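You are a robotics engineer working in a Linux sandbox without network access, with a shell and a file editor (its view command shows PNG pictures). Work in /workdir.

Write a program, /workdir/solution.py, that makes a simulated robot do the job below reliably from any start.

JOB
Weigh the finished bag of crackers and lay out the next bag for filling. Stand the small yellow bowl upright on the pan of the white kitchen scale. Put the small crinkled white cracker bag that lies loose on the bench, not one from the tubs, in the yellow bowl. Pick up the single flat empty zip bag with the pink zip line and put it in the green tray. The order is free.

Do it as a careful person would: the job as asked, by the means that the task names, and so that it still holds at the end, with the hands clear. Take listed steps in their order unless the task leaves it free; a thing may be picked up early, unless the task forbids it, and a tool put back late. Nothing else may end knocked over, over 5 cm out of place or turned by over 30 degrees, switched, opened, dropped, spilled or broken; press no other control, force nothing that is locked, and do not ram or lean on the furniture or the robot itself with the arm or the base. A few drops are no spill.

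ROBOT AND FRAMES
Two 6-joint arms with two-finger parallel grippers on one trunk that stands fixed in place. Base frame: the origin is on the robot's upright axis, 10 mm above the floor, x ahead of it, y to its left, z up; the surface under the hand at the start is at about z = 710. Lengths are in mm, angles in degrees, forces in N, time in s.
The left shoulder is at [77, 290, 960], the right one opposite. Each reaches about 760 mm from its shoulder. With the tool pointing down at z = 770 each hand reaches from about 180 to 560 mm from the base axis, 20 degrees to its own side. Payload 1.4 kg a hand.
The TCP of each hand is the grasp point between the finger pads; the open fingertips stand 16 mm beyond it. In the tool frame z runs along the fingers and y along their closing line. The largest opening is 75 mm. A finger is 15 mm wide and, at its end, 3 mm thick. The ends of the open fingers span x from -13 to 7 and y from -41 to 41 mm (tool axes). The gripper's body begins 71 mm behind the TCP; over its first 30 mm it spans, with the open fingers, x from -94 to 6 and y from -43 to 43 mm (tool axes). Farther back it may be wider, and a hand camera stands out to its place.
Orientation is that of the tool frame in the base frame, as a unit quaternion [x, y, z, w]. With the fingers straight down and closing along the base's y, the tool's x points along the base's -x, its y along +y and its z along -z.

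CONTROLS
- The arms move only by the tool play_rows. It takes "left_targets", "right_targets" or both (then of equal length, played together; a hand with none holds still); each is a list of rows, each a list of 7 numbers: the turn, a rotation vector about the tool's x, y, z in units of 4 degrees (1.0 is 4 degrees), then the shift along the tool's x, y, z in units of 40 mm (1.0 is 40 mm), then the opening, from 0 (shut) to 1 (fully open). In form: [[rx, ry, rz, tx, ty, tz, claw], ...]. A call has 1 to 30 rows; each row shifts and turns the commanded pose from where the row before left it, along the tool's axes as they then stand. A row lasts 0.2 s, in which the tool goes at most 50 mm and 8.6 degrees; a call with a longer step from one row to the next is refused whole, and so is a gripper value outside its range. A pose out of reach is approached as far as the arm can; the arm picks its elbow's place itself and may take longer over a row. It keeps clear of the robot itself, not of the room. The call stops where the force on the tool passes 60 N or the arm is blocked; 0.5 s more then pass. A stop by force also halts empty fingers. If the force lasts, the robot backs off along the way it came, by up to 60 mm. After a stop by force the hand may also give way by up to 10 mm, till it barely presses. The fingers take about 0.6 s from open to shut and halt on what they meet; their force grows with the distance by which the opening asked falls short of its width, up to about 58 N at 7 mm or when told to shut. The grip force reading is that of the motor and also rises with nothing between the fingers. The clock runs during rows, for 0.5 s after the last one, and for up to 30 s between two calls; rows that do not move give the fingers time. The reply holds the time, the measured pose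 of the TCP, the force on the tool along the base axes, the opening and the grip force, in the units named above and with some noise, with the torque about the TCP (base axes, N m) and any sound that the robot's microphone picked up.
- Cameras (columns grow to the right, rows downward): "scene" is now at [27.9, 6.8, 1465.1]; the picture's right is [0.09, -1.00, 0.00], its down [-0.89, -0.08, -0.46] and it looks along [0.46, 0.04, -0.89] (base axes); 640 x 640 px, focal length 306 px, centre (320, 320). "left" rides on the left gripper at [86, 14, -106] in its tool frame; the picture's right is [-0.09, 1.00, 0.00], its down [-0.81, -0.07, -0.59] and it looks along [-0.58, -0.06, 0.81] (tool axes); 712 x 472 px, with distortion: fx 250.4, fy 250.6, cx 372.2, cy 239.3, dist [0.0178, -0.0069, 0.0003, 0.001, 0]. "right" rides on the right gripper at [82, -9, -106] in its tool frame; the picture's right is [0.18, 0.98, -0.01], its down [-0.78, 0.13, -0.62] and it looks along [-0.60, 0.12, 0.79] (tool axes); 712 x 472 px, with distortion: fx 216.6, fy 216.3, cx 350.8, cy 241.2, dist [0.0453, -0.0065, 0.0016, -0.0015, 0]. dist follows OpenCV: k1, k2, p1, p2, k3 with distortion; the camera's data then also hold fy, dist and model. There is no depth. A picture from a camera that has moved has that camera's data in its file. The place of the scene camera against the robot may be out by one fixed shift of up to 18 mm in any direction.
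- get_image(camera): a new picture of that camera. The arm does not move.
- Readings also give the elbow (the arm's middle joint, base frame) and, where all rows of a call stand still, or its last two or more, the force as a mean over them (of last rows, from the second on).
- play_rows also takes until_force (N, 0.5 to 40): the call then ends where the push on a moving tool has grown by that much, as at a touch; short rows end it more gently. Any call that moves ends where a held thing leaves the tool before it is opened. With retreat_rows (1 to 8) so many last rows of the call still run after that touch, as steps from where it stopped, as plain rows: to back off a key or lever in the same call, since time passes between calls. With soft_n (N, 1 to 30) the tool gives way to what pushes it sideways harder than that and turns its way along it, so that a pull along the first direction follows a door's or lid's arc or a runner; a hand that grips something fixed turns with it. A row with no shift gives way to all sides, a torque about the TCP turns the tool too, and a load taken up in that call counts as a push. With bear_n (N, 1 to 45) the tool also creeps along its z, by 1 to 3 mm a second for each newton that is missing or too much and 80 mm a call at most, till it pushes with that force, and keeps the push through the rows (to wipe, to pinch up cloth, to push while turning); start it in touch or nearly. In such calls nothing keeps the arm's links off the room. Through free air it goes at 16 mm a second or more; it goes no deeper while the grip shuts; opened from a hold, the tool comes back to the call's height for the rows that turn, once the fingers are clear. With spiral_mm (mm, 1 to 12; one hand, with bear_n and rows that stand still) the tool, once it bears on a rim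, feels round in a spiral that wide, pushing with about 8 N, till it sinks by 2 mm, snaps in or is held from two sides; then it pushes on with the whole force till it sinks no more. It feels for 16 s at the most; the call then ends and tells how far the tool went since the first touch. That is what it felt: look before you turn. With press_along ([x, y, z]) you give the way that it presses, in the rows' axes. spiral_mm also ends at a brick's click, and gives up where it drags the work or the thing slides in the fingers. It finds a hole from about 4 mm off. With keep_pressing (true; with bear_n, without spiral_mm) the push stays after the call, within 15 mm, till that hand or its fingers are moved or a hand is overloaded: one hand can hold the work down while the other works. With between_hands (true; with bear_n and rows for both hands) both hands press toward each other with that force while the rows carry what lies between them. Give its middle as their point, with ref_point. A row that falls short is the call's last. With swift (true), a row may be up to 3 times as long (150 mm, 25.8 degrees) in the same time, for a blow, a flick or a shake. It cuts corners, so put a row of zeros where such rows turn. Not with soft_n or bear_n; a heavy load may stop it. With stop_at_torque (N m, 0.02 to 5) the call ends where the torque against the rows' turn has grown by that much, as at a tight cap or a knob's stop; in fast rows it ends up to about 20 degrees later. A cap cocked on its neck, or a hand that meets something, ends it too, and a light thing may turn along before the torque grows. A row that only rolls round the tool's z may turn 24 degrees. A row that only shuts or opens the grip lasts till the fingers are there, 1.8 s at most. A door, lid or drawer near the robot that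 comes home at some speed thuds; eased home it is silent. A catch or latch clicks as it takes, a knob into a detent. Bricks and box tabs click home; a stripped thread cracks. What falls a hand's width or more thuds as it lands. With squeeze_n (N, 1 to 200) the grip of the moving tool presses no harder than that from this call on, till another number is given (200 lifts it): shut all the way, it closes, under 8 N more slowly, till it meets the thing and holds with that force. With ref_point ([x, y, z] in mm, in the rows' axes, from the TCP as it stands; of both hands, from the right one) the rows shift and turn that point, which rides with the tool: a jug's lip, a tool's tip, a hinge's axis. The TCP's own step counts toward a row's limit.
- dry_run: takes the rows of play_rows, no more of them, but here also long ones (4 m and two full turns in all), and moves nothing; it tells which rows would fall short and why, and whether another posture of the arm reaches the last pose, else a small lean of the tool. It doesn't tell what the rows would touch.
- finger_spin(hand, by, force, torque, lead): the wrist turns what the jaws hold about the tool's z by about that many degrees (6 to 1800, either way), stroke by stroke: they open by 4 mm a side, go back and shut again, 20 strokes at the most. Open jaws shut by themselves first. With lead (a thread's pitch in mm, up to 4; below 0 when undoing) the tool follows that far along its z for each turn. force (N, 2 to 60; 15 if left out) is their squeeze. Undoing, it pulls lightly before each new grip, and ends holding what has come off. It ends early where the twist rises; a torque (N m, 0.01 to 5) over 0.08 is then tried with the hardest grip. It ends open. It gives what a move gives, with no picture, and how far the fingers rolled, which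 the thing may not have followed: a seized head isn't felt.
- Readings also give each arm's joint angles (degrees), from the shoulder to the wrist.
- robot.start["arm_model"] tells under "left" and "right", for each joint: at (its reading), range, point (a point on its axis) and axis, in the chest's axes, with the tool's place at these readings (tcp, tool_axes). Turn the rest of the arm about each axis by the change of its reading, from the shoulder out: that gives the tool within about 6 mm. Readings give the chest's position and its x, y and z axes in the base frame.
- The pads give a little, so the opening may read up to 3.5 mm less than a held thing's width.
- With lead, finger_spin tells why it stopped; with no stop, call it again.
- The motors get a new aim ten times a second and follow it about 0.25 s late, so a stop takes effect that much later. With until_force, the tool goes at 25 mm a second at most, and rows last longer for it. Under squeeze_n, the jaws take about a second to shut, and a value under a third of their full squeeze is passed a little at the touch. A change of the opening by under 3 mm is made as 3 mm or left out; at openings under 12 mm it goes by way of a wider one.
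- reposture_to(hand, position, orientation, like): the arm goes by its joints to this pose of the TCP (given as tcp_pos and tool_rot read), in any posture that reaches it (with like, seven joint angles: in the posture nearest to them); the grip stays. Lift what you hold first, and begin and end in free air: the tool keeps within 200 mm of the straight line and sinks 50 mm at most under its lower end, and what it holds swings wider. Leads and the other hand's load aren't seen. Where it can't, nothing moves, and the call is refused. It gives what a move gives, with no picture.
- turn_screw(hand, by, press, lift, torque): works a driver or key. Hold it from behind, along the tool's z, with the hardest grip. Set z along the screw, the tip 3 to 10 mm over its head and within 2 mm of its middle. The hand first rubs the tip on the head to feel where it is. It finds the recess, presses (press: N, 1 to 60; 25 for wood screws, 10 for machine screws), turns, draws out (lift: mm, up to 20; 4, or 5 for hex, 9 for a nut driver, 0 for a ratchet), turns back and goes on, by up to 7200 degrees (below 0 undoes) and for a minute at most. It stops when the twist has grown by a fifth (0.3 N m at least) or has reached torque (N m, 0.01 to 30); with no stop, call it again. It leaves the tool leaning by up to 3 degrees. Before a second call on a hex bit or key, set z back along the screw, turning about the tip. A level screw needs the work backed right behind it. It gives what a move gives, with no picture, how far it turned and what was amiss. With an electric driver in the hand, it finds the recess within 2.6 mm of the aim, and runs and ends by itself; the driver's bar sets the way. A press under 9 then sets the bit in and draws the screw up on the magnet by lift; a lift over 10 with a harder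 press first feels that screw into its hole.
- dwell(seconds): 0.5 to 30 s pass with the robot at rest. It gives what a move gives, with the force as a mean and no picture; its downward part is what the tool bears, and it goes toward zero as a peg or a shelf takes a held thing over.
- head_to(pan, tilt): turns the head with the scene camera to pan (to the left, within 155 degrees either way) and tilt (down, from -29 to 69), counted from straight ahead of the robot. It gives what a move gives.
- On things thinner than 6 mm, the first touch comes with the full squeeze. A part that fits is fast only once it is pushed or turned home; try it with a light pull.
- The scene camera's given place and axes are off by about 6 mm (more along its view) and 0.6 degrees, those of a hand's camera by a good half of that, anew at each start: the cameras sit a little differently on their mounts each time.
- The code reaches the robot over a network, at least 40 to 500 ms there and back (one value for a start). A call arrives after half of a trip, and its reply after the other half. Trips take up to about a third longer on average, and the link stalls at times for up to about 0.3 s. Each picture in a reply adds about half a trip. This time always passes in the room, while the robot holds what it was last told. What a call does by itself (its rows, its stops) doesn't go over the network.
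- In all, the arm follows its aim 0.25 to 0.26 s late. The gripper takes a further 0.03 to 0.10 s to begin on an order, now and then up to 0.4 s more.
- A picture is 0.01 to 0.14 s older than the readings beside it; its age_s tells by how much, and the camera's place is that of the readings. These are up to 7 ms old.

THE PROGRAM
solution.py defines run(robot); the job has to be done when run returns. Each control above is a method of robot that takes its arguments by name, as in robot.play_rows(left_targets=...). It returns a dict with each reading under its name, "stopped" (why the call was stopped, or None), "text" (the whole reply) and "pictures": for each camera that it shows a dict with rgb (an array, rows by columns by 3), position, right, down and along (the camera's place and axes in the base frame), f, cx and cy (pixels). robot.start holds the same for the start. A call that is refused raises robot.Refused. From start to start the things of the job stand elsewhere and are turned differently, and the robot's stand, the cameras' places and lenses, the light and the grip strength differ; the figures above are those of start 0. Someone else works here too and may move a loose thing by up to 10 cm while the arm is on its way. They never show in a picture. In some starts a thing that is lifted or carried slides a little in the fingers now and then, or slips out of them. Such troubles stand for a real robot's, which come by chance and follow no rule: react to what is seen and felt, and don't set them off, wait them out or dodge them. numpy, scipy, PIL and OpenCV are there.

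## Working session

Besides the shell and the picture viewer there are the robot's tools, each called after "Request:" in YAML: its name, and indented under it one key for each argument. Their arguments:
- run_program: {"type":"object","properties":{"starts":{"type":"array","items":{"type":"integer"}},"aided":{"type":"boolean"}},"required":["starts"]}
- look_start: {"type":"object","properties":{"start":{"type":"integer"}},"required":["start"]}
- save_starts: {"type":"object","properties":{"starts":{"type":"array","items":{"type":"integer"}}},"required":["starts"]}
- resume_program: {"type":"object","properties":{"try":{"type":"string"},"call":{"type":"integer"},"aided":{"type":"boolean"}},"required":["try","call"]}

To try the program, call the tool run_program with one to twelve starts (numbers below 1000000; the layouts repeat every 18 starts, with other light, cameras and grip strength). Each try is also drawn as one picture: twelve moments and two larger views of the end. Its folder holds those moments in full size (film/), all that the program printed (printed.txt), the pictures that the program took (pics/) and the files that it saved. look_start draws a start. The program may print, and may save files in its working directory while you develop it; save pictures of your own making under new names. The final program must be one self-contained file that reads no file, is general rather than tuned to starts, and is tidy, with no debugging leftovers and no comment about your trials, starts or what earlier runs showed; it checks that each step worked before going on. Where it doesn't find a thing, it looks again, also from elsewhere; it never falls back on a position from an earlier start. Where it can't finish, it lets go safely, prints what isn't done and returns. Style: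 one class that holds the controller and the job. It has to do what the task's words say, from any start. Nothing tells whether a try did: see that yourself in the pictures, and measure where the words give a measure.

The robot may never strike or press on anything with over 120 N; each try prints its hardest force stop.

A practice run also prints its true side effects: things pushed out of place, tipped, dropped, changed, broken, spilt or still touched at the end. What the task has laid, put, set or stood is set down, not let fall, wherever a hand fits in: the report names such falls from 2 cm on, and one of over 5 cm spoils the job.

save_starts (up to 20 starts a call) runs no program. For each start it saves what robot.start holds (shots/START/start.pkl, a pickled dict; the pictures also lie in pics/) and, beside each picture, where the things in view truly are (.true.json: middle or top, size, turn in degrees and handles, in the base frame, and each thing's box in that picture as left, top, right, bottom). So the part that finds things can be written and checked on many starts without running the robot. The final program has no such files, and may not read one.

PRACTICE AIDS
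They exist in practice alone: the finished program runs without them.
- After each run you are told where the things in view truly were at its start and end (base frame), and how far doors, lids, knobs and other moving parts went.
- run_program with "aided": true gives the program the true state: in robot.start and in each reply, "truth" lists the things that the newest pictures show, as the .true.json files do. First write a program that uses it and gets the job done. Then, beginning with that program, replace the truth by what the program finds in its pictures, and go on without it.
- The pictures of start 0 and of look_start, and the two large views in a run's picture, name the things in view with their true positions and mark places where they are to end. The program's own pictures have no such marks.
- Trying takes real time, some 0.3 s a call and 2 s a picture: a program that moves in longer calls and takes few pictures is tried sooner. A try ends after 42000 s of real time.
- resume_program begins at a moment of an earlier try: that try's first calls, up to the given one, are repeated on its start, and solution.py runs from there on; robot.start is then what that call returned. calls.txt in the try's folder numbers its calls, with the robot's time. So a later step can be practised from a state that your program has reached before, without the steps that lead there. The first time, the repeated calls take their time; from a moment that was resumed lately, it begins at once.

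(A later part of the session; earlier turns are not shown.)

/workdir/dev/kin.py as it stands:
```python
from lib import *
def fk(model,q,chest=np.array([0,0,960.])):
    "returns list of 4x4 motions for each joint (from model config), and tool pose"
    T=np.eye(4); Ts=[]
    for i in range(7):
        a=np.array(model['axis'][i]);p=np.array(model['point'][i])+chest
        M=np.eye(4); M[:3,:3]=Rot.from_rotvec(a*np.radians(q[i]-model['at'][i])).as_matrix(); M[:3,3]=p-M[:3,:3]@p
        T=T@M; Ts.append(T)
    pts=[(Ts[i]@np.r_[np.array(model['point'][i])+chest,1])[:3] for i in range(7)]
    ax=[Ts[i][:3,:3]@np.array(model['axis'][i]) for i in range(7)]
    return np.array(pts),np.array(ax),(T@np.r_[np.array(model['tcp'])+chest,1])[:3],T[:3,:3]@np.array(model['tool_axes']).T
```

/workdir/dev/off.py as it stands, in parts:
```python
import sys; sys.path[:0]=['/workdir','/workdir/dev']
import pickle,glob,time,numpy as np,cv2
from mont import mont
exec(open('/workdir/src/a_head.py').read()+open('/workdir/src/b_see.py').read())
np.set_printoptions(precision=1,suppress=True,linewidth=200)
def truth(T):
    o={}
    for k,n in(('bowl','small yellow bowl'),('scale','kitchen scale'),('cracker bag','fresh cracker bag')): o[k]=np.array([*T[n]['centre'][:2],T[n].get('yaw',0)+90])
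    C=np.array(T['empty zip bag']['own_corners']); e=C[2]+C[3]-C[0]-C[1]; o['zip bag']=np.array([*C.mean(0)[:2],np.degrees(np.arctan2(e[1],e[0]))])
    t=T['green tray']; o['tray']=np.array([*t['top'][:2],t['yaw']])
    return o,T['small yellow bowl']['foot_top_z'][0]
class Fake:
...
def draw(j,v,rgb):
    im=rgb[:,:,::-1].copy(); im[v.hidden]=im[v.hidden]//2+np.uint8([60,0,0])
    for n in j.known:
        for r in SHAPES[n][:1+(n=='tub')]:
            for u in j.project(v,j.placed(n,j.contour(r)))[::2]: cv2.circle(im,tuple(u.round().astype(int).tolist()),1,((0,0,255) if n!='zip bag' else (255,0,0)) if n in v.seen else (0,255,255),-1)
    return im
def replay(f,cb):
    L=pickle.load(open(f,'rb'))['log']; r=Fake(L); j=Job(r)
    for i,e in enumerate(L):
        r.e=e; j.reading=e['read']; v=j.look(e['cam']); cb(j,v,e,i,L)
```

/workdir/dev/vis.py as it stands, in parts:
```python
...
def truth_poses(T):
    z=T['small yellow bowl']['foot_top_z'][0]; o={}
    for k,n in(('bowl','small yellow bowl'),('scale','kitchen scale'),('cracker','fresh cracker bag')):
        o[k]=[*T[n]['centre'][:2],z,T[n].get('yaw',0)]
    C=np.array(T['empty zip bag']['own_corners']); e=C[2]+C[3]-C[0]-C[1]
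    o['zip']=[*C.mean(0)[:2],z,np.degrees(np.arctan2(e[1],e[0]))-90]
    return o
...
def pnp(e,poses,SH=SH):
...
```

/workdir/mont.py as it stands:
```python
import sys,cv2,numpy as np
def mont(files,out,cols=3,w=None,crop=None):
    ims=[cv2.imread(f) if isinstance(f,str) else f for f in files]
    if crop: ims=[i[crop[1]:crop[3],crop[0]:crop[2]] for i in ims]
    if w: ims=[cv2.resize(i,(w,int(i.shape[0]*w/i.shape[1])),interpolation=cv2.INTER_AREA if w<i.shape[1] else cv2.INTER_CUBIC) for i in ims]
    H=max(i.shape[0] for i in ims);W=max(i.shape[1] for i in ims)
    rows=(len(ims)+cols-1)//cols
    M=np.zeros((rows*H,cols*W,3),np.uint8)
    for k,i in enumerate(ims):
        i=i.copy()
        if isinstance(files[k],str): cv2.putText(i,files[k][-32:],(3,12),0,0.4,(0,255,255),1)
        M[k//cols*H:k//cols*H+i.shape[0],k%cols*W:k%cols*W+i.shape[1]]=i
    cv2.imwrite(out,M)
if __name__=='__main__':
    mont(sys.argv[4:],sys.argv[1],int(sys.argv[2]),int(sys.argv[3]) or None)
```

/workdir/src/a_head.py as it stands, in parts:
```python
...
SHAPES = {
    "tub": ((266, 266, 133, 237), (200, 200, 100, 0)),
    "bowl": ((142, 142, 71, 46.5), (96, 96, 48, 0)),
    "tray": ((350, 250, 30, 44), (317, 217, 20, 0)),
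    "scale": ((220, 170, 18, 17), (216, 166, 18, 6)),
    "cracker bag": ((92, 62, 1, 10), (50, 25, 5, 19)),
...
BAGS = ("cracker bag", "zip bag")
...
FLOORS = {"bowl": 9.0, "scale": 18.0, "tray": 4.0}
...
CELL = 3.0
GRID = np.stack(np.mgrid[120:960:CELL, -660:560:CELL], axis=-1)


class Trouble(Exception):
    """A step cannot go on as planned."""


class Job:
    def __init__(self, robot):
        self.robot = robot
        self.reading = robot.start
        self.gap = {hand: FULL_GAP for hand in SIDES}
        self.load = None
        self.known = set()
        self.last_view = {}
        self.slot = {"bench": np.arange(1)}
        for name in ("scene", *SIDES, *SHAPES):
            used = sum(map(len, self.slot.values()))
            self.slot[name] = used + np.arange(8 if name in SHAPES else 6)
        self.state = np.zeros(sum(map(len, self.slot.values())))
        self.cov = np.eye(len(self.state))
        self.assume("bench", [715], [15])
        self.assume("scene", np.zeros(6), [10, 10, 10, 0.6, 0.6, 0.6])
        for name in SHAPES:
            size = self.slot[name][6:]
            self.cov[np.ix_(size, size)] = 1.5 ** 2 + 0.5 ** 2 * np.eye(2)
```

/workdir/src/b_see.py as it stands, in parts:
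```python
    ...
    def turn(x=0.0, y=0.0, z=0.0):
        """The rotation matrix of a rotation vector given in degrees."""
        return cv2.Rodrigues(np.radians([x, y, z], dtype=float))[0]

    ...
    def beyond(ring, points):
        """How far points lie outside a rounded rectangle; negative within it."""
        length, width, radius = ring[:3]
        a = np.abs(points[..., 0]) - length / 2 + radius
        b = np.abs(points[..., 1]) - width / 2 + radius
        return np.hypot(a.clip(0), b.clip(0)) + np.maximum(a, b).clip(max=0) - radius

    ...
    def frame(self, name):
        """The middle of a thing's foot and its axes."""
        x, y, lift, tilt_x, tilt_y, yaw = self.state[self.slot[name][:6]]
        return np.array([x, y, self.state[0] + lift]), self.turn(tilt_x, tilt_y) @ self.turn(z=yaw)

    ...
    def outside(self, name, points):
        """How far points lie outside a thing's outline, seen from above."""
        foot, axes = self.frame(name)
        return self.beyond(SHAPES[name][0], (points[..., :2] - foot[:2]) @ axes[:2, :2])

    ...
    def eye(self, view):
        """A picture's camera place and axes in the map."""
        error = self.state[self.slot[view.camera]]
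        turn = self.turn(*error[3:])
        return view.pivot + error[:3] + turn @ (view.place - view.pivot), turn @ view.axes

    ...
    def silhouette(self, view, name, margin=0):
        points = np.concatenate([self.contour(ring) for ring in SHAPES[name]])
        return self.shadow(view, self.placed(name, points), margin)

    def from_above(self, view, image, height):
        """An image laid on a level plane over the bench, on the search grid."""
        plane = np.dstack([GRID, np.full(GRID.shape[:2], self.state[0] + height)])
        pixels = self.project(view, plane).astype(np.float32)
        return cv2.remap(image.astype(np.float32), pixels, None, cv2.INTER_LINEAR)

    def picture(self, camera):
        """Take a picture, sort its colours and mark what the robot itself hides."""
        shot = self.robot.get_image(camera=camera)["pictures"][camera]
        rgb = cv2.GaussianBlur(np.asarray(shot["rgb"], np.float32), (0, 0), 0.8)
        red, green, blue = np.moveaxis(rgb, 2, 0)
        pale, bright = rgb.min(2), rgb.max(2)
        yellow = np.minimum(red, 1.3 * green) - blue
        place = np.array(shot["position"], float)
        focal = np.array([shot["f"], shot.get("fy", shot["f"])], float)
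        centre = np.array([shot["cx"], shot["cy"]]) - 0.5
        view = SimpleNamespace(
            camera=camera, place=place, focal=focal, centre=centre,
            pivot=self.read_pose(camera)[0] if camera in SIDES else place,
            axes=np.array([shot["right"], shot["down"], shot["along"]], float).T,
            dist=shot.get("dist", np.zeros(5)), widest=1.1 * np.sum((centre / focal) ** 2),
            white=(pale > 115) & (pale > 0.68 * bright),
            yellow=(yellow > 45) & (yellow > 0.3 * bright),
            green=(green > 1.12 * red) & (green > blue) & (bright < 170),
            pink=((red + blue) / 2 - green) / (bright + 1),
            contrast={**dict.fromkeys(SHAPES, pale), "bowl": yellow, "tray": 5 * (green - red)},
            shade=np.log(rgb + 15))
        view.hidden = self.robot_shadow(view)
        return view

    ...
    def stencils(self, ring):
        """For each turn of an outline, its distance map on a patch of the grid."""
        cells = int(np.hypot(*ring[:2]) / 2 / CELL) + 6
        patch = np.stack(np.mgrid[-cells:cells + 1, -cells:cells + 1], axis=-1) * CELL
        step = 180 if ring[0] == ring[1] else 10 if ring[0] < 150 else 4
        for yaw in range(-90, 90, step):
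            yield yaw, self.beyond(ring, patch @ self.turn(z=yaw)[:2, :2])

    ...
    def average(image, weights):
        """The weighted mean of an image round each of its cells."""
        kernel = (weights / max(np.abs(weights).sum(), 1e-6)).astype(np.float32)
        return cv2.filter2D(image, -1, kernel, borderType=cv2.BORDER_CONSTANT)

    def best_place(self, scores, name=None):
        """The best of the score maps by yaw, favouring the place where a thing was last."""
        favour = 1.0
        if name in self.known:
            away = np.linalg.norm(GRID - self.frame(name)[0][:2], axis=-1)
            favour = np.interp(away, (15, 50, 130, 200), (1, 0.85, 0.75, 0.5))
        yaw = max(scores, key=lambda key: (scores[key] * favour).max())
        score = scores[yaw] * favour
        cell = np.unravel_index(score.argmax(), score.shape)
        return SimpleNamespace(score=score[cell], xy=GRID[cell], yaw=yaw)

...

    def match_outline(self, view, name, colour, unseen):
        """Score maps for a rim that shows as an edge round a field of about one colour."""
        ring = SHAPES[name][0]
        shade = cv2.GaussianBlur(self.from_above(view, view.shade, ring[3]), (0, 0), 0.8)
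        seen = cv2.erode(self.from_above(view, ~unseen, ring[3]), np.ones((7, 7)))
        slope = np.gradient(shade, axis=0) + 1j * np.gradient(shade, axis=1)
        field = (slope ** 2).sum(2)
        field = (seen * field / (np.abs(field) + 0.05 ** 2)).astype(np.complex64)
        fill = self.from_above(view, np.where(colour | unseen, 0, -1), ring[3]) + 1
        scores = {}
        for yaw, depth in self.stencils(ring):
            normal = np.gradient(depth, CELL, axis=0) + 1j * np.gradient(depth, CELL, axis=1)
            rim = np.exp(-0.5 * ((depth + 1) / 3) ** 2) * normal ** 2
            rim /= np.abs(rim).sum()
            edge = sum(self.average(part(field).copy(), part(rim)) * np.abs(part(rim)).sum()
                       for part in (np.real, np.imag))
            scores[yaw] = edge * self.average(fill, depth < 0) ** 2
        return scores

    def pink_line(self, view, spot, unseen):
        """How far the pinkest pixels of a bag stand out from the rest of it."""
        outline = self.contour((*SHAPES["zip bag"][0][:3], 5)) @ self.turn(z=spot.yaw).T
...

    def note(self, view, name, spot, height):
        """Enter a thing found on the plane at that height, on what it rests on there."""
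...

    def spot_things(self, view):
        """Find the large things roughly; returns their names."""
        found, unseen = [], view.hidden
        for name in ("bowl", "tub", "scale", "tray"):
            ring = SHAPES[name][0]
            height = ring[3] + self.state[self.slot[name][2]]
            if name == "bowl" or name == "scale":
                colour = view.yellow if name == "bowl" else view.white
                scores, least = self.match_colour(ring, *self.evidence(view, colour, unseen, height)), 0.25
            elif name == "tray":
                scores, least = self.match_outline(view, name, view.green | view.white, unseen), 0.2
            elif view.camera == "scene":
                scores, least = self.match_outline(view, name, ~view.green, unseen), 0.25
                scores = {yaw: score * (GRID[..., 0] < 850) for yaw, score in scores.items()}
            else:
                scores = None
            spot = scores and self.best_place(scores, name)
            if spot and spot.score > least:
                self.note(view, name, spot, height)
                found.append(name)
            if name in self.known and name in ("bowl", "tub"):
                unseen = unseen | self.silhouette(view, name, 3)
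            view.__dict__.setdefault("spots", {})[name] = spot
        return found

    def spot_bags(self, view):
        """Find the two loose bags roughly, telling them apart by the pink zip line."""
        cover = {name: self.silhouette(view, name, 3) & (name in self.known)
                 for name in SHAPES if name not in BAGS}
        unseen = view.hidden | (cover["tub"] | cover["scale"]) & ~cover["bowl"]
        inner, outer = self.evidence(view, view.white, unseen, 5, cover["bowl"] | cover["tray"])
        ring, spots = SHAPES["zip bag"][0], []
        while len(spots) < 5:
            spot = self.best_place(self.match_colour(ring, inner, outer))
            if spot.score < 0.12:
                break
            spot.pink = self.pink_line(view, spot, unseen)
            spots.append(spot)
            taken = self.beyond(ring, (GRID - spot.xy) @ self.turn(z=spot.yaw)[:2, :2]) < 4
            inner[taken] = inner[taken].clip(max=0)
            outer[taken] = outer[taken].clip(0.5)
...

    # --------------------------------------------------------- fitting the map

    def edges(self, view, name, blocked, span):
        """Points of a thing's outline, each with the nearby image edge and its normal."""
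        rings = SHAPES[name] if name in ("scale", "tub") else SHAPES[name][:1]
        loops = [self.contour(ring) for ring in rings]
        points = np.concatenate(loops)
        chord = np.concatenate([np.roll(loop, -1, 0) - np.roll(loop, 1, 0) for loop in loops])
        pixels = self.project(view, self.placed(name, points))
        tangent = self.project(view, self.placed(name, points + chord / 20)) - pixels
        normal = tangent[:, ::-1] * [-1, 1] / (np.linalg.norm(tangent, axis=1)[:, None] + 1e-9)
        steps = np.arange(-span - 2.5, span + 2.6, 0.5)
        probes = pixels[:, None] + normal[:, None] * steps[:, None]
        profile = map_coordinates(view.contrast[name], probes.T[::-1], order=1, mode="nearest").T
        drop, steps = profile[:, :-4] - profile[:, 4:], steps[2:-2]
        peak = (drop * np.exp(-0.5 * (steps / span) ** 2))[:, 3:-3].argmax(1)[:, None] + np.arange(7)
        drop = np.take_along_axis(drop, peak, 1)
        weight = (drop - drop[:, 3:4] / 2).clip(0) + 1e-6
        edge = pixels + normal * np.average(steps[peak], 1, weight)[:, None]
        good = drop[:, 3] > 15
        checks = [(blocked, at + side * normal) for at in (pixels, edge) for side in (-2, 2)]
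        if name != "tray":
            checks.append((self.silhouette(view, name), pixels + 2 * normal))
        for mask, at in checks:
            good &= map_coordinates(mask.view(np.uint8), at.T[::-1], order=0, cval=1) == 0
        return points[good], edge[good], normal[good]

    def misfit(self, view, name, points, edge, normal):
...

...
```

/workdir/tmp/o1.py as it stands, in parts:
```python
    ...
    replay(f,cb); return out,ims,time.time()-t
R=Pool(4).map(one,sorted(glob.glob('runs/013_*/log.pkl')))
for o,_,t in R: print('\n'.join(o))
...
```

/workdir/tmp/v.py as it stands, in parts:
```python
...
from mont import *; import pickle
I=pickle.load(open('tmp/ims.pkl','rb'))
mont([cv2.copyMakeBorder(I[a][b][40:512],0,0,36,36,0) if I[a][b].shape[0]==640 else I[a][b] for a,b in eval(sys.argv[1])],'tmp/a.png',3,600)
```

View /workdir/tmp/a.png

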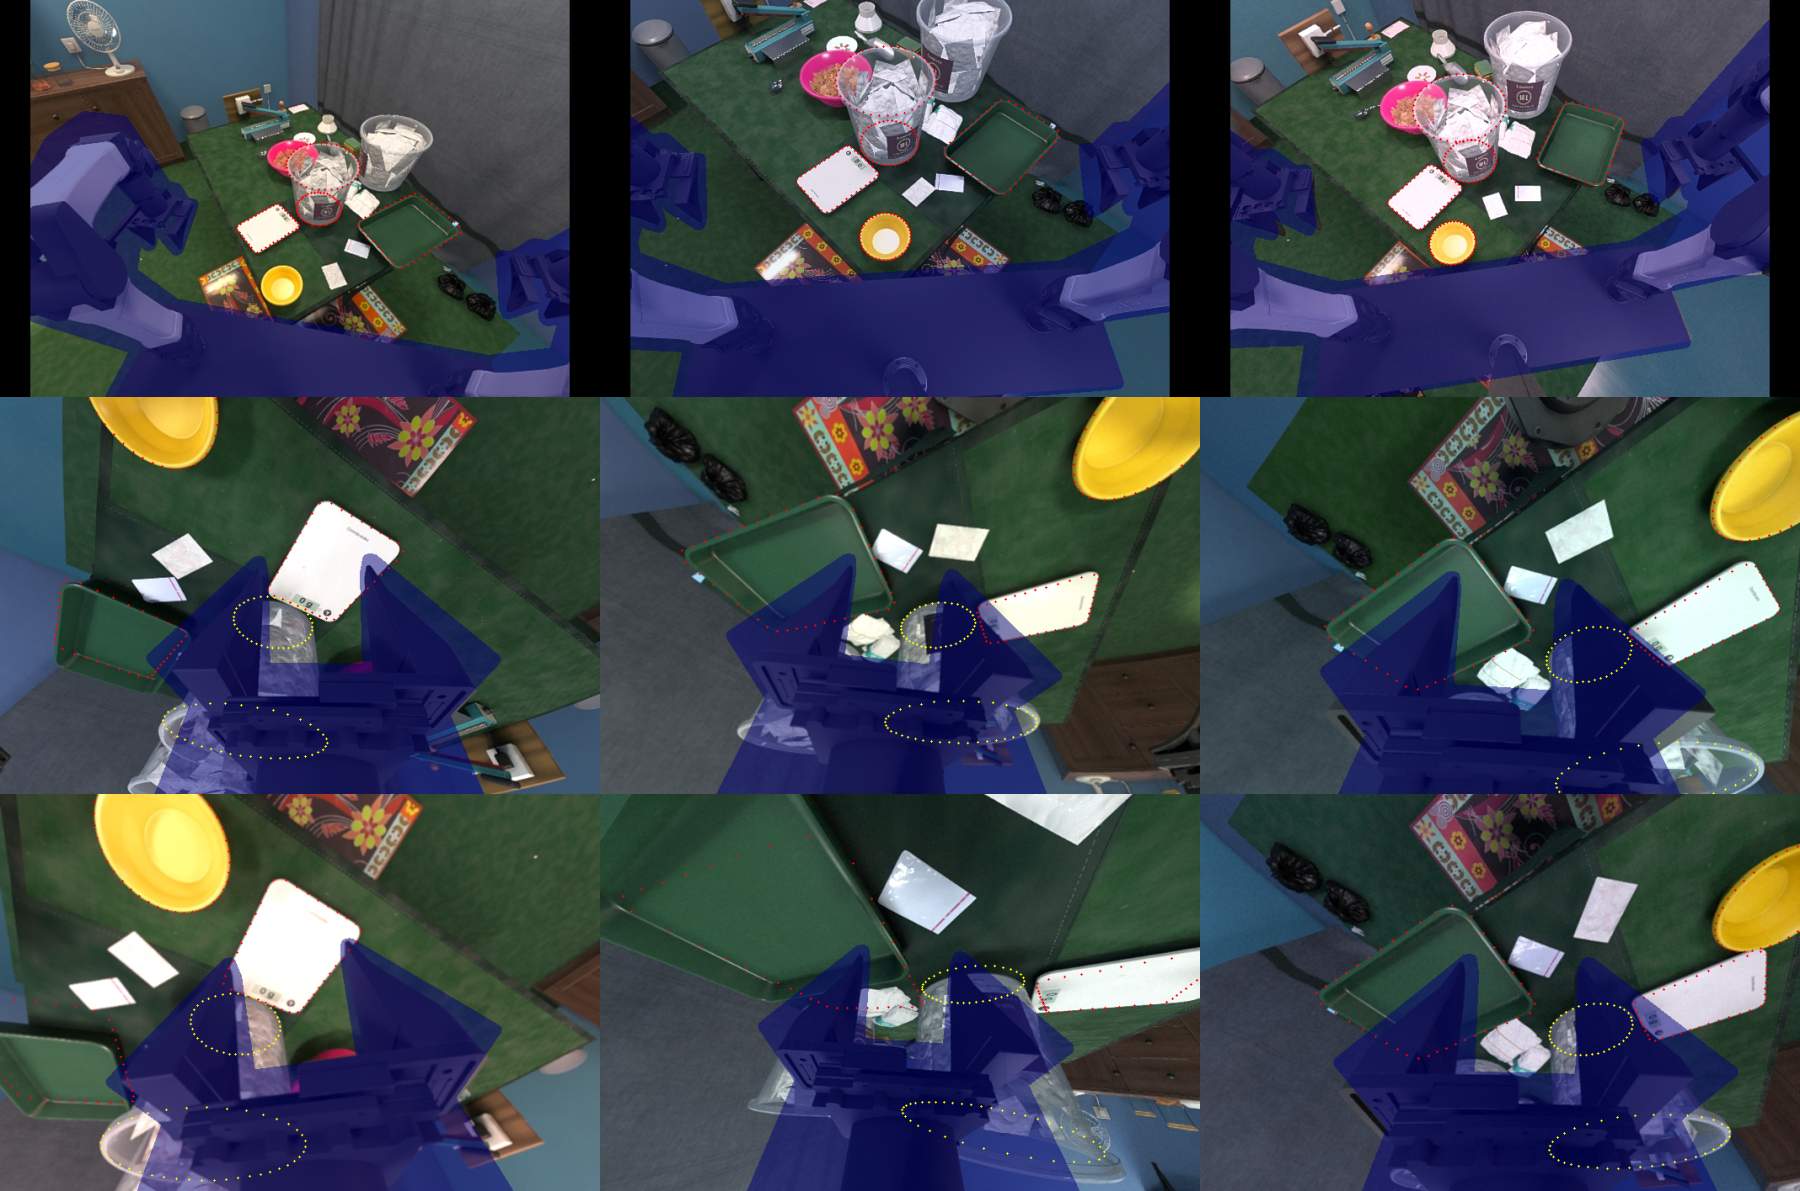

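```bash
cd /workdir && cat > tmp/cal.py <<'E'
import sys; sys.path[:0]=['/workdir/dev']
from off import *
import off, vis
from scipy.optimize import least_squares
V=[]
for f in sorted(glob.glob('runs/013_*/log.pkl'))+glob.glob('runs/005_start[047]/log.pkl'):
    L=pickle.load(open(f,'rb'))['log']
    for e in L[:12]:
        r=Fake(L); r.e=e; j=Job(r); j.reading=e['read']; T,z=truth({**L[-1]['truth'],**e['truth']}); j.state[0]=z
        for n in T: j.state[j.slot[n][[0,1,5]]]=T[n]
        x,res,n,*_=vis.pnp(e,vis.truth_poses({**L[-1]['truth'],**e['truth']}))
        if res>.6 or n<150: continue
        j.state[j.slot[e['cam']]]=x[:6]; j.known=set(T); v=j.picture(e['cam']); v.shade=None; V.append((j,v))
print(len(V))
names=list(T)
for it in range(5):
    A=[];B=[];keys=[(n,k) for n in names for k in range(2 if n=='scale' else 1)]; st={k:[] for k in keys}
    for j,v in V:
        cover={n:j.silhouette(v,n,1) for n in names}; rows=[];ms=[]
        for n in names:
            fr={"bowl": (), "tray": ()}.get(n, names)
            fo=j.edges(v,n,np.any([v.hidden]+[cover[o] for o in fr if o!=n],0),3)
            if len(fo[0])<8: continue
            m=j.misfit(v,n,*fo); J=np.zeros((len(m),6+3*len(keys)+1)); J[:,-1]=1
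            for a,i in enumerate(j.slot[v.camera]):
                j.state[i]+=.01; J[:,a]=(j.misfit(v,n,*fo)-m)/.01; j.state[i]-=.01
            for k in range(2 if n=='scale' else 1):
                R=SHAPES[n][k]; sel=abs(fo[0][:,2]-R[3])<1e-6; c=6+3*keys.index((n,k)); st[n,k]+=list(m[sel])
                for a,d in enumerate([fo[0]*[.01/R[0],0,0],fo[0]*[0,.01/R[1],0],[0,0,.01]]): J[:,c+a]=sel*(j.misfit(v,n,fo[0]+d,*fo[1:])-m)/.01
            w=np.sqrt(1/(1+(m/.8)**2))*(.3 if n=='tray' else 1); rows.append(J*w[:,None]); ms.append(m*w)
        J=np.concatenate(rows);m=np.concatenate(ms); Jc=J[:,:6]; pi=np.linalg.solve(Jc.T@Jc+1e-3*np.eye(6),Jc.T)
        j.state[j.slot[v.camera]]-=pi@m; A.append(J[:,6:]-Jc@(pi@J[:,6:])); B.append(m-Jc@(pi@m))
    d=-np.linalg.lstsq(np.concatenate(A),np.concatenate(B),rcond=None)[0]
    for i,(n,k) in enumerate(keys):
        S=[list(r) for r in SHAPES[n]]; dd=d[3*i:3*i+3]
        if n=='bowl': dd[:2]=dd[:2].mean(); S[k][2]+=dd[0]/2
        S[k][0]+=dd[0];S[k][1]+=dd[1];S[k][3]+=dd[2]; SHAPES[n]=S
    if it in(0,4):
        for n,k in keys: print(n,k,np.array(SHAPES[n][k]),len(st[n,k]),np.percentile(np.abs(st[n,k]),[50,90]).round(2).tolist())
        print('bias',d[-1])
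E
OMP_NUM_THREADS=1 python3 tmp/cal.py
```

```text
97
bowl 0 [142.4 142.4  71.2  40. ] 4431 [0.34, 1.25]
scale 0 [218.9 169.3  18.   11.1] 4243 [0.27, 0.94]
scale 1 [217.5 166.8  18.    6.2] 2365 [0.86, 2.51]
cracker bag 0 [92.  62.   1.   3.6] 6245 [0.32, 0.9]
zip bag 0 [91.7 61.4  1.  -5.8] 5648 [0.3, 1.19]
tray 0 [347.5 249.5  30.   37. ] 3998 [0.7, 2.5]
bias 0.2799492418713716
bowl 0 [143.3 143.3  71.6  30.4] 4568 [0.39, 1.79]
scale 0 [219.2 169.3  18.    2.4] 5459 [0.44, 1.11]
scale 1 [219.2 169.3  18.    2.4] 5463 [0.43, 1.11]
cracker bag 0 [91.8 61.7  1.  -2.8] 6245 [0.64, 1.86]
zip bag 0 [ 91.3  61.    1.  -12.1] 5231 [0.81, 1.96]
tray 0 [346.4 249.5  30.   31. ] 4090 [0.7, 2.04]
bias 0.3437789566394832
```

```bash
cd /workdir && sed -i "s/^    d=-np.linalg.lstsq/    g=np.zeros((1,3*len(keys)+1)); g[0,3*keys.index(('zip bag',0))+2]=1e4; A.append(g); B.append([0])\n&/" tmp/cal.py && OMP_NUM_THREADS=1 python3 tmp/cal.py | tail -7; cat > tmp/m2.py <<'E'
import sys; sys.path[:0]=['/workdir','/workdir/dev']
from mont import *; import pickle,glob
ims=[]
for s,i,b in((35,2,(480,170)),(33,3,(480,150)),(23,2,(480,150)),(20,4,(120,60)),(26,4,(200,70)),(33,3,(230,40))):
    im=pickle.load(open(f'runs/013_start{s}/log.pkl','rb'))['log'][i]['pic']['rgb'][:,:,::-1]
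    ims.append(im[b[1]:b[1]+150,b[0]:b[0]+230].copy())
mont(ims,'tmp/a.png',3,520)
E
python3 tmp/m2.py
```

```text
bowl 0 [142.3 142.3  71.1  46.3] 4424 [0.32, 0.94]
scale 0 [218.8 169.   18.   16.5] 5443 [0.29, 0.9]
scale 1 [218.9 169.1  18.   16.5] 5450 [0.3, 0.87]
cracker bag 0 [91.7 61.7  1.  10.3] 6261 [0.32, 0.68]
zip bag 0 [91.4 60.9  1.   1. ] 5691 [0.35, 0.71]
tray 0 [344.2 249.3  30.   44.2] 4101 [0.57, 1.99]
bias 0.3590188784298343
```

View /workdir/tmp/a.png

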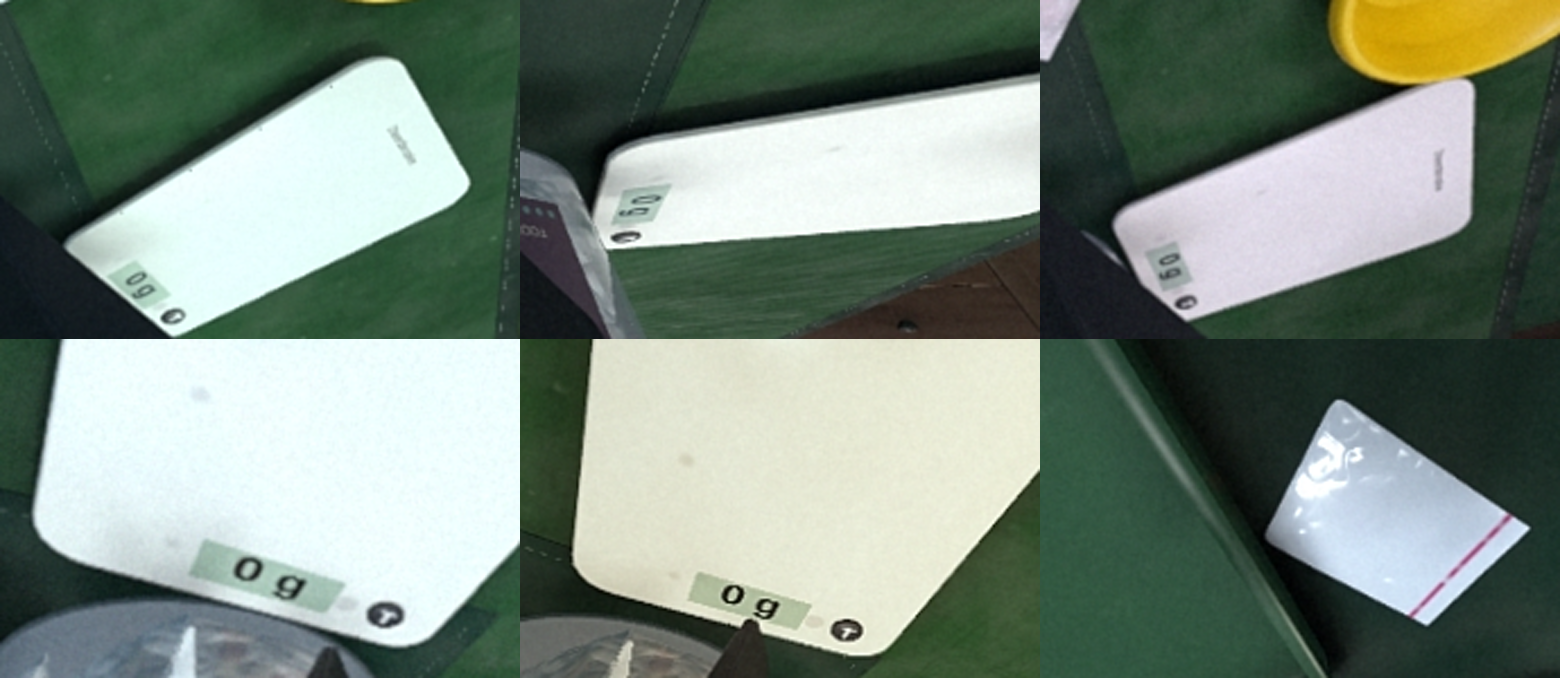

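```bash
cd /workdir && python3 - <<'E'
import re
a=open('src/a_head.py').read()
a=a.replace('((220, 170, 18, 17), (216, 166, 18, 6))','((219, 169, 18, 16.5), (216, 166, 18, 4))')
a=a.replace("        self.known = set()\n","        self.known = set()\n        self.handled = set()\n")
open('src/a_head.py','w').write(a)
s=open('src/b_see.py').read()
s=s.replace('''yellow=(yellow > 45) & (yellow > 0.3 * bright),''','''yellow=(yellow > 70) & (yellow > 0.4 * bright),''')
s=s.replace('name in ("scale", "tub") else','name == "tub" else')
s=s.replace("edge = pixels + normal * np.average(steps[peak], 1, weight)[:, None]","edge = pixels + normal * (np.average(steps[peak], 1, weight)[:, None] - BLOOM)")
i=s.index('    def best_place'); k=s.index('    def match_outline')
s=s[:i]+'''    def favour(self, name, xy, yaw):
        """How likely a place is for a thing, by where it was last seen."""
        if name not in self.known:
            return 0.75
        length, width = SHAPES[name][0][:2]
        twist = abs((yaw - self.state[self.slot[name][5]] + 90) % 180 - 90) * (length != width)
        away = np.hypot(np.linalg.norm(xy - self.frame(name)[0][:2], axis=-1), twist)
        return np.interp(away, (0, 25, 55, 160, 250), (1, 0.95, 0.6, 0.55, 0.45))

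    def best_place(self, scores, name=None):
        """The best cell of a set of score maps, one for each yaw."""
        scores = {yaw: score * self.favour(name, GRID, yaw) if name else score
                  for yaw, score in scores.items()}
        yaw = max(scores, key=lambda key: scores[key].max())
        cell = np.unravel_index(scores[yaw].argmax(), GRID.shape[:2])
        return SimpleNamespace(score=scores[yaw][cell], xy=GRID[cell], yaw=yaw)

    def match_colour(self, ring, inner, outer):
        """Score maps for an outline filled with a colour and surrounded by another."""
        band = 18 if ring[0] == ring[1] else 40
        return {yaw: self.average(inner, (depth < 0) & (depth > -band)).clip(0)
                * self.average(outer, (depth > 4) & (depth < 15)).clip(0)
                for yaw, depth in self.stencils(ring)}

    def evidence(self, view, colour, unseen, height, excused=False, ground=True):
        """From above: what speaks for a thing's inside, and what for its surroundings."""
        inner = np.where(unseen, 0, np.where(colour, 1, np.where(excused, 0, -1)))
        outer = np.where(unseen, 0.6, np.where(colour, -1, np.where(ground, 1, 0.3)))
        return self.from_above(view, inner, height), self.from_above(view, outer - 0.6, height) + 0.6

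'''+s[k:]
i=s.index('    def spot_things'); k=s.index('    # --------------------------------------------------------- fitting')
s=s[:i]+'''    def spot_things(self, view):
        """Find the large things roughly; returns their names."""
        found, unseen = [], view.hidden
        for name, colour in (("bowl", view.yellow), ("tub", ~view.green),
                             ("scale", view.white), ("tray", view.green | view.white)):
            ring = SHAPES[name][0]
            height = ring[3] + self.state[self.slot[name][2]]
            scores = None
            if name in ("bowl", "scale"):
                scores = self.match_colour(ring, *self.evidence(view, colour, unseen, height))
            elif view.camera == "scene" or name not in self.known:
                scores = self.match_outline(view, name, colour, unseen)
            spot = scores and self.best_place(scores, name)
            if spot and spot.score > LEAST_SCORE:
                self.note(view, name, spot, height)
                found.append(name)
            if name in self.known and name in ("bowl", "tub"):
                unseen = unseen | self.silhouette(view, name, 3)
            view.__dict__.setdefault("spots", {})[name] = spot #DEV
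        return found

    def spot_bags(self, view):
        """Find the two loose bags roughly, telling them apart by the pink zip line."""
        cover = {name: self.silhouette(view, name, 3) & (name in self.known)
                 for name in SHAPES if name not in BAGS}
        unseen = view.hidden | (cover["tub"] | cover["scale"]) & ~cover["bowl"]
        holders = cover["bowl"] | cover["tray"]
        inner, outer = self.evidence(view, view.white, unseen, 5, holders, holders | view.green)
        ring, spots = SHAPES["zip bag"][0], []
        while len(spots) < 4:
            spot = self.best_place(self.match_colour(ring, inner, outer))
            if spot.score < LEAST_SCORE / 2:
                break
            spot.pink = self.pink_line(view, spot, unseen)
            spots.append(spot)
            taken = self.beyond(ring, (GRID - spot.xy) @ self.turn(z=spot.yaw)[:2, :2]) < 4
            inner[taken] = inner[taken].clip(max=0)
            outer[taken] = outer[taken].clip(0.8)
        view.bags = spots #DEV

        def merit(name, spot):
            if spot is None:
                return LEAST_SCORE
            within = any(other in self.known and self.outside(other, spot.xy) < -45 for other in FLOORS)
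            if within and name not in self.handled:
                return 0.0
            levels = (0.012, 0.035) if view.camera == "scene" else (0.025, 0.055)
            look = np.interp(spot.pink, levels, (0.45, 2.0) if name == "zip bag" else (1.0, 0.2))
            return spot.score * look * self.favour(name, spot.xy, spot.yaw)

        pairs = [(a, b) for a, b in product([None, *spots], repeat=2) if a is None or a is not b]
        best = max(pairs, key=lambda pair: sum(map(merit, BAGS, pair)))
        found = {name: spot for name, spot in zip(BAGS, best) if spot}
        for name, spot in found.items():
            self.note(view, name, spot, 5)
        return list(found)

'''+s[k:]
s=s.replace("green=(green > 1.12 * red) & (green > blue) & (bright < 170),","green=(green > 1.1 * red) & (green > 0.9 * blue) & (bright < 170) | (bright < 50),")
open('src/b_see.py','w').write(s)
a=open('src/a_head.py').read()
a=a.replace("\n\nclass Trouble","LEAST_SCORE = 0.27\nBLOOM = 0.35  # pixels by which a bright thing's edge spreads\n\n\nclass Trouble").replace("120:960:CELL","120:930:CELL")
open('src/a_head.py','w').write(a)
E
cat > tmp/o1.py <<'E'
import sys; sys.path[:0]=['/workdir/dev']
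from off import *
import vis
from multiprocessing import Pool
cv2.setNumThreads(1)
def one(f):
    out=[];ims=[];t=time.time()
    def cb(j,v,e,i,L):
        T,z=truth(L[-1]['truth']); s=f"{f[-10:-8]} {i} "
        x,res,n,*_=vis.pnp(e,vis.truth_poses(L[-1]['truth'])); d=j.state[j.slot[v.camera]]-x[:6]
        s+=f"h{d[2]-j.state[0]+z:.1f} t{d[3]:.1f},{d[4]:.1f} "
        for n in('bowl','scale','tray','cracker bag','zip bag'):
            if n in v.seen:
                p=j.frame(n)[0]-v.pivot-j.state[j.slot[v.camera]][:3]; p=j.turn(z=-d[5])@p+v.pivot+x[:3]
                s+=f"{n[0]}{np.linalg.norm(p[:2]-T[n][:2]):.0f} "
        if i==0:
          s+=' '.join(f"{sp.score:.2f}" for sp in v.spots.values())
          for b in v.bags:
            n=[k[0] for k in BAGS if np.linalg.norm(b.xy-T[k][:2])<42]
            s+=f"|{''.join(n) or b.xy} {b.score:.2f} {b.pink*100:.1f}"
        out.append(s); ims.append(draw(j,v,e['pic']['rgb']))
    replay(f,cb); return out,ims,time.time()-t
R=Pool(2).map(one,sorted(glob.glob('runs/013_*/log.pkl')))
for o,_,t in R: print('\n'.join(o))
print(t)
pickle.dump([r[1] for r in R],open('tmp/ims.pkl','wb'))
E
OMP_NUM_THREADS=1 python3 tmp/o1.py
```

```text
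19 0 h0.3 t-0.4,-0.5 b8 s10 t15 c11 z12 0.74 0.36 0.67 0.53|c 0.97 1.0|z 0.89 4.2|[ 660. -171.] 0.19 0.4|[ 744. -192.] 0.24 0.6
19 1 h-2.0 t-0.2,-0.5 b1 s2 c2 z2 
19 2 h5.6 t-0.7,-0.4 b3 s3 c4 z5 
19 3 h5.9 t-0.5,-0.7 s2 c4 z5 
19 4 h-0.8 t0.0,-0.4 b2 s1 c2 z2 
19 5 h-3.4 t0.8,0.8 c4 z5 
20 0 h3.5 t0.0,-0.1 b2 s4 t9 c4 z4 0.74 0.37 0.62 0.54|c 0.81 1.2|z 0.88 4.9|[312.  18.] 0.69 1.0|[ 696. -237.] 0.19 0.3
20 1 h-0.4 t0.0,-0.0 b2 s1 c1 z0 
20 2 h2.5 t-0.3,-0.0 b1 s1 c1 z2 
20 3 h8.5 t-0.6,-0.3 s2 c4 z5 
20 4 h0.3 t-0.2,-0.3 s2 
20 5 h3.5 t0.3,0.7 s3 c4 z3 
21 0 h5.1 t0.2,0.3 b4 s4 t3 c4 z4 0.40 0.44 0.61 0.45|z 0.78 2.7|c 0.79 0.7|[ 804. -156.] 0.18 0.4|[ 726. -147.] 0.37 0.4
21 1 h-0.9 t-0.1,-0.2 b2 s1 c1 z1 
21 2 h1.3 t-0.2,-0.1 b1 s1 c1 z1 
21 3 h8.0 t-0.7,-0.2 s0 c3 z5 
21 4 h0.4 t0.1,-0.2 s1 c1 z1 
21 5 h-5.5 t1.5,-2.0 c9 z10 
23 0 h6.2 t0.1,-0.1 b4 s6 t6 c4 z5 0.73 0.28 0.64 0.52|c 0.97 1.9|z 0.90 5.5|[ 696. -123.] 0.20 1.5|[ 774. -147.] 0.26 0.6
23 1 h1.7 t0.1,0.1 b0 s0 c1 z1 
23 2 h3.9 t-0.2,0.1 b1 s1 c0 z2 
23 3 h5.4 t-0.2,0.5 s2 z2 
23 4 h-0.7 t-0.2,0.1 s1 z1 
23 5 h5.5 t-1.1,0.3 z4 
26 0 h-2.6 t-0.3,-0.4 b6 s7 t17 c7 z7 0.59 0.43 0.69 0.48|c 0.90 1.1|z 0.88 3.2|[ 714. -174.] 0.18 0.5|[ 795. -201.] 0.25 0.5
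26 1 h-0.2 t-0.1,-0.1 b0 s1 c1 z2 
26 2 h2.1 t-0.5,-0.5 b5 s3 c3 z4 
26 3 h7.0 t-0.6,0.2 s2 z3 
26 4 h-1.7 t-0.2,0.1 s1 z1 
26 5 h5.1 t-0.2,0.1 s1 c1 z1 
28 0 h-0.6 t0.1,-0.3 b4 s5 t7 c5 z4 0.71 0.41 0.65 0.54|z 0.95 2.8|c 0.93 1.1|[ 660. -186.] 0.18 0.5|[ 747. -207.] 0.21 0.5
28 1 h1.0 t0.1,0.0 b0 s0 c0 z1 
28 2 h2.1 t-0.2,-0.2 b2 s1 c2 z2 
28 3 h8.7 t-0.7,-0.4 z6 
28 4 h-0.7 t-0.1,-0.1 s0 z1 
28 5 h-0.3 t1.4,-0.2 z8 
29 0 h1.0 t0.4,-0.6 b10 s14 t21 c12 z12 0.70 0.35 0.71 0.52|c 0.94 0.8|z 0.89 4.7|[300. 144.] 0.46 2.6|[243. 369.] 0.22 5.5
29 1 h-2.2 t-0.1,-0.4 b1 s2 c2 z2 
29 2 h3.1 t-0.4,-0.4 b3 s2 c3 z4 
29 3 h0.5 t-0.0,0.0 s1 c0 z0 
29 4 h-0.7 t0.1,-0.1 b2 s1 c2 z2 
29 5 h-0.5 t0.7,-0.7 c5 z6 
30 0 h1.6 t-0.1,-0.7 b10 s12 t21 c13 z14 0.71 0.45 0.67 0.49|c 0.90 0.8|[285.  99.] 0.42 2.5|z 0.32 5.5|[ 783. -141.] 0.25 0.4
30 1 h-0.5 t-0.1,-0.3 b0 s2 c2 
30 2 h3.8 t-0.8,-0.5 b7 s6 c4 
30 3 h3.1 t-0.9,-0.3 c1 
30 4 h-1.3 t-0.1,-0.2 s1 
30 5 h1.9 t0.1,-0.6 c3 
32 0 h-2.4 t-0.4,-0.5 b8 s9 t15 c10 z10 0.69 0.44 0.61 0.54|z 0.90 5.0|c 0.80 1.7|[291.  93.] 0.57 2.9|[249. 327.] 0.28 4.2
32 1 h-2.8 t-0.3,0.1 b0 s2 c1 z1 
32 2 h3.6 t-0.6,-0.4 b5 s3 c3 z4 
32 3 h6.8 t-0.6,-0.8 s2 c4 z6 
32 4 h-0.9 t-0.1,0.1 s1 c1 
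32 5 h4.5 t0.4,-2.2 c10 z10 
33 0 h3.2 t-0.2,0.1 b3 s2 t10 c3 z3 0.58 0.47 0.64 0.55|z 0.90 3.0|c 0.86 1.4|[ 756. -222.] 0.24 0.3|[ 678. -204.] 0.34 0.3
33 1 h0.8 t-0.2,-0.1 b1 s1 c2 z3 
33 2 h7.6 t-0.6,-0.4 b2 s2 c3 z5 
33 3 h5.2 t-0.1,0.1 z2 
33 4 h-1.0 t-0.4,0.2 s1 
33 5 h12.5 t0.0,1.6 z8 
34 0 h-0.5 t-0.1,-0.5 b7 s9 t15 c9 z9 0.70 0.43 0.70 0.54|z 0.89 4.9|c 0.89 0.7|[ 714. -198.] 0.18 0.2|[ 771. -120.] 0.19 0.5
34 1 h-0.3 t0.1,-0.0 b1 s0 c1 z1 
34 2 h3.3 t-0.4,-0.3 b3 s2 c3 z3 
34 3 h2.8 t0.2,0.6 s2 c3 z3 
34 4 h-0.9 t-0.1,-0.2 s0 
34 5 h-1.3 t0.4,0.6 s1 c3 z3 
35 0 h-3.5 t-0.2,-0.5 b6 s7 t16 c8 z8 0.74 0.43 0.61 0.52|c 0.94 1.1|z 0.83 3.1|[255. 357.] 0.18 5.4|[ 717. -108.] 0.18 0.2
35 1 h0.3 t-0.0,-0.3 b1 s2 c2 z3 
35 2 h4.9 t-0.6,-0.3 b4 s2 c2 z3 
35 3 h10.5 t-2.4,-3.3 z10 
35 4 h-1.5 t-0.2,-0.2 s0 z1 
35 5 h-4.5 t1.5,0.6 c9 z8 
9.471064329147339
```

```bash
cd /workdir && cat >> dev/off.py <<'E'
import copy
def truth_fit(j,v,T,z):
    k=copy.copy(j); k.state=j.state.copy(); c=k.slot[v.camera]
    names=[n for n in T if n!='tray']; ref=[n for n in v.seen if n in names]
    if ref: k.state[c[:2]]+=np.mean([T[n][:2]-k.state[k.slot[n][:2]] for n in ref],0)
    k.state[c[2]]+=z-k.state[0]; k.state[0]=z
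    for n in T: k.state[k.slot[n]]=[*T[n][:2],0,0,0,T[n][2],0,0]
    for span in(10,7,5,3,3,3):
        cover={n:k.silhouette(v,n,1) for n in list(T)+['tub']}; H=np.diag([.003]*3+[.03]*3); g=-H@k.state[c]
        for n in names:
            fo=k.edges(v,n,np.any([v.hidden]+[cover[o] for o in cover if o!=n and n!='bowl'],0),span)
            if len(fo[0])<5: continue
            m=k.misfit(v,n,*fo); J=np.zeros((len(m),6))
            for a,i in enumerate(c):
                k.state[i]+=.01; J[:,a]=(k.misfit(v,n,*fo)-m)/.01; k.state[i]-=.01
            w=1/(1+(m/span*4)**2); H+=J.T*w@J; g-=J.T*w@m
        k.state[c]+=np.linalg.solve(H,g)
    return k
E
python3 - <<'E'
s=open('/workdir/tmp/o1.py').read()
s=s.replace("x,res,n,*_=vis.pnp(e,vis.truth_poses(L[-1]['truth']));","k=truth_fit(j,v,T,z); x=k.state[k.slot[v.camera]];")
s=s.replace("        if i==0:\n","        s+=' sz'+','.join(f'{j.state[j.slot[n][6:]].mean():.1f}' for n in('bowl','scale','cracker bag','zip bag','tray'))+' e'+','.join(f'{a:.0f}' for a in x)\n        if 0:\n").replace("log.pkl')))","log.pkl'))[1::2])")
open('/workdir/tmp/o1.py','w').write(s)
E
OMP_NUM_THREADS=1 python3 tmp/o1.py
```

```text
20 0 h-2.1 t-0.1,-0.4 b5 s7 t12 c7 z7  sz-0.1,0.3,0.1,-0.4,-0.4 e7,11,-2,-0,0,0
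20 1 h0.6 t-0.0,-0.0 b0 s0 c1 z1  sz0.5,0.5,0.0,-0.3,-0.4 e-2,-1,2,2,-3,3
20 2 h1.7 t-0.2,0.2 b1 s1 c0 z1  sz0.6,0.5,-0.2,-0.4,-0.6 e-0,0,-1,-2,-2,2
20 3 h0.4 t0.1,0.5 s1 c1 z1  sz0.5,0.5,-0.2,-0.4,-0.6 e-1,0,1,-2,-1,1
20 4 h0.7 t-0.2,-0.4 s3  sz0.6,0.5,-0.1,-0.3,-0.6 e-0,-3,4,1,-2,3
20 5 h-0.8 t0.3,0.7 s2 c3 z3  sz0.6,0.5,-0.1,-0.4,-0.6 e-2,0,3,-2,-1,2
23 0 h3.0 t-0.1,-0.1 b3 s4 t7 c3 z5  sz-0.0,0.1,-0.5,-1.1,-0.0 e4,-1,7,-0,0,-0
23 1 h-0.2 t-0.1,-0.1 b1 s1 c1 z2  sz-0.2,0.1,-0.4,-0.9,-0.3 e-1,1,1,1,-3,2
23 2 h1.8 t-0.1,0.0 b1 s1 c0 z1  sz0.1,0.1,-0.1,-0.8,-0.3 e-2,5,1,-0,-0,-2
23 3 h-0.4 t0.4,0.5 s3 z1  sz-0.0,0.1,-0.2,-0.8,-0.4 e-4,6,-0,0,-0,-3
23 4 h0.4 t-0.1,0.1 s0 z2  sz0.0,0.0,-0.2,-0.8,-0.4 e-2,2,4,1,-3,2
23 5 h2.1 t-0.4,1.0 z4  sz0.1,0.1,-0.1,-0.7,-0.4 e-8,5,-2,1,-1,-3
28 0 h-4.4 t0.0,-0.5 b6 s8 t9 c7 z7  sz-0.3,0.1,0.3,-0.2,-0.4 e6,-2,5,-0,1,0
28 1 h0.6 t0.1,-0.2 b1 s2 c1 z1  sz0.1,0.4,-0.2,-0.6,-0.3 e-7,-2,1,-1,-3,-1
28 2 h0.4 t-0.1,-0.3 b1 s1 c1 z2  sz0.3,0.4,-0.1,-0.5,-0.4 e-6,-2,3,0,1,-0
28 3 h-0.4 t0.3,0.4 z1  sz0.2,0.3,-0.3,-0.6,-0.5 e-10,-2,0,-0,0,-0
28 4 h0.5 t0.1,-0.2 s1 z1  sz0.2,0.3,-0.3,-0.6,-0.5 e-6,-1,3,-1,-2,-2
28 5 h-3.9 t0.4,-0.3 z1  sz0.3,0.3,-0.3,-0.6,-0.5 e-6,-1,5,1,1,-0
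30 0 h-2.0 t-0.4,-0.8 b11 s13 t23 c14 z15  sz-1.0,0.2,-0.1,-0.4,-0.3 e28,3,7,0,1,-0
30 1 h-0.4 t-0.0,-0.6 b2 s3 c3  sz-0.4,0.2,-0.3,-0.5,-0.4 e-3,4,3,-2,0,-0
30 2 h2.3 t-0.7,-0.7 b6 s6 c4  sz-0.2,-0.2,-0.1,-0.5,-0.6 e-1,-5,1,-0,1,1
30 3 h3.6 t-1.0,-0.5 c2  sz-0.3,-0.2,-0.2,-0.5,-0.7 e-4,-4,-2,-1,1,1
30 4 h-0.9 t-0.1,-0.3 s1  sz-0.4,-0.3,-0.2,-0.5,-0.7 e-4,4,1,-2,0,-1
30 5 h8.2 t-0.8,-0.8 c3  sz-0.3,-0.3,-0.2,-0.5,-0.7 e1,-1,-6,1,2,1
33 0 h-0.6 t-0.4,-0.3 b6 s6 t15 c7 z8  sz-0.3,0.1,0.2,0.0,-0.5 e10,7,-5,0,0,-0
33 1 h0.5 t-0.2,-0.3 b1 s2 c3 z4  sz0.1,0.5,0.1,-0.2,-0.4 e-3,-4,3,0,-1,2
33 2 h3.2 t-0.2,-0.3 b1 s2 c1 z3  sz0.2,0.5,0.2,-0.4,-0.6 e-2,-1,1,-1,1,1
33 3 h1.5 t0.1,0.3 z0  sz0.1,0.3,0.0,-0.5,-0.7 e-5,-0,-2,-2,1,1
33 4 h0.9 t-0.1,0.0 s0  sz0.1,0.4,0.1,-0.5,-0.6 e-5,-4,3,-1,-1,1
33 5 h-2.6 t0.3,0.1 z1  sz0.1,0.4,0.1,-0.5,-0.6 e-7,1,3,-0,1,2
35 0 h-5.7 t-0.3,-0.6 b8 s8 t17 c9 z9  sz-1.1,0.1,0.3,-0.4,-0.2 e-9,8,2,0,1,0
35 1 h-0.2 t0.0,-0.7 b3 s4 c3 z4  sz-0.6,0.3,-0.0,-0.6,-0.3 e1,-0,0,-1,1,3
35 2 h2.1 t-0.3,-0.3 b3 s2 c2 z3  sz-0.7,0.0,-0.1,-0.8,-0.8 e7,-10,-5,-0,5,-2
35 3 h-0.2 t-0.8,0.0 z2  sz-0.9,-0.2,-0.5,-1.1,-1.0 e7,-14,-10,-0,4,-2
35 4 h-0.1 t0.1,0.1 s1 z2  sz-0.8,-0.1,-0.4,-1.2,-1.0 e-3,-2,-0,-2,1,2
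35 5 h2.5 t-0.2,1.3 c5 z5  sz-0.6,0.1,-0.2,-0.9,-0.8 e-4,-2,-9,2,4,-2
9.645475625991821
```

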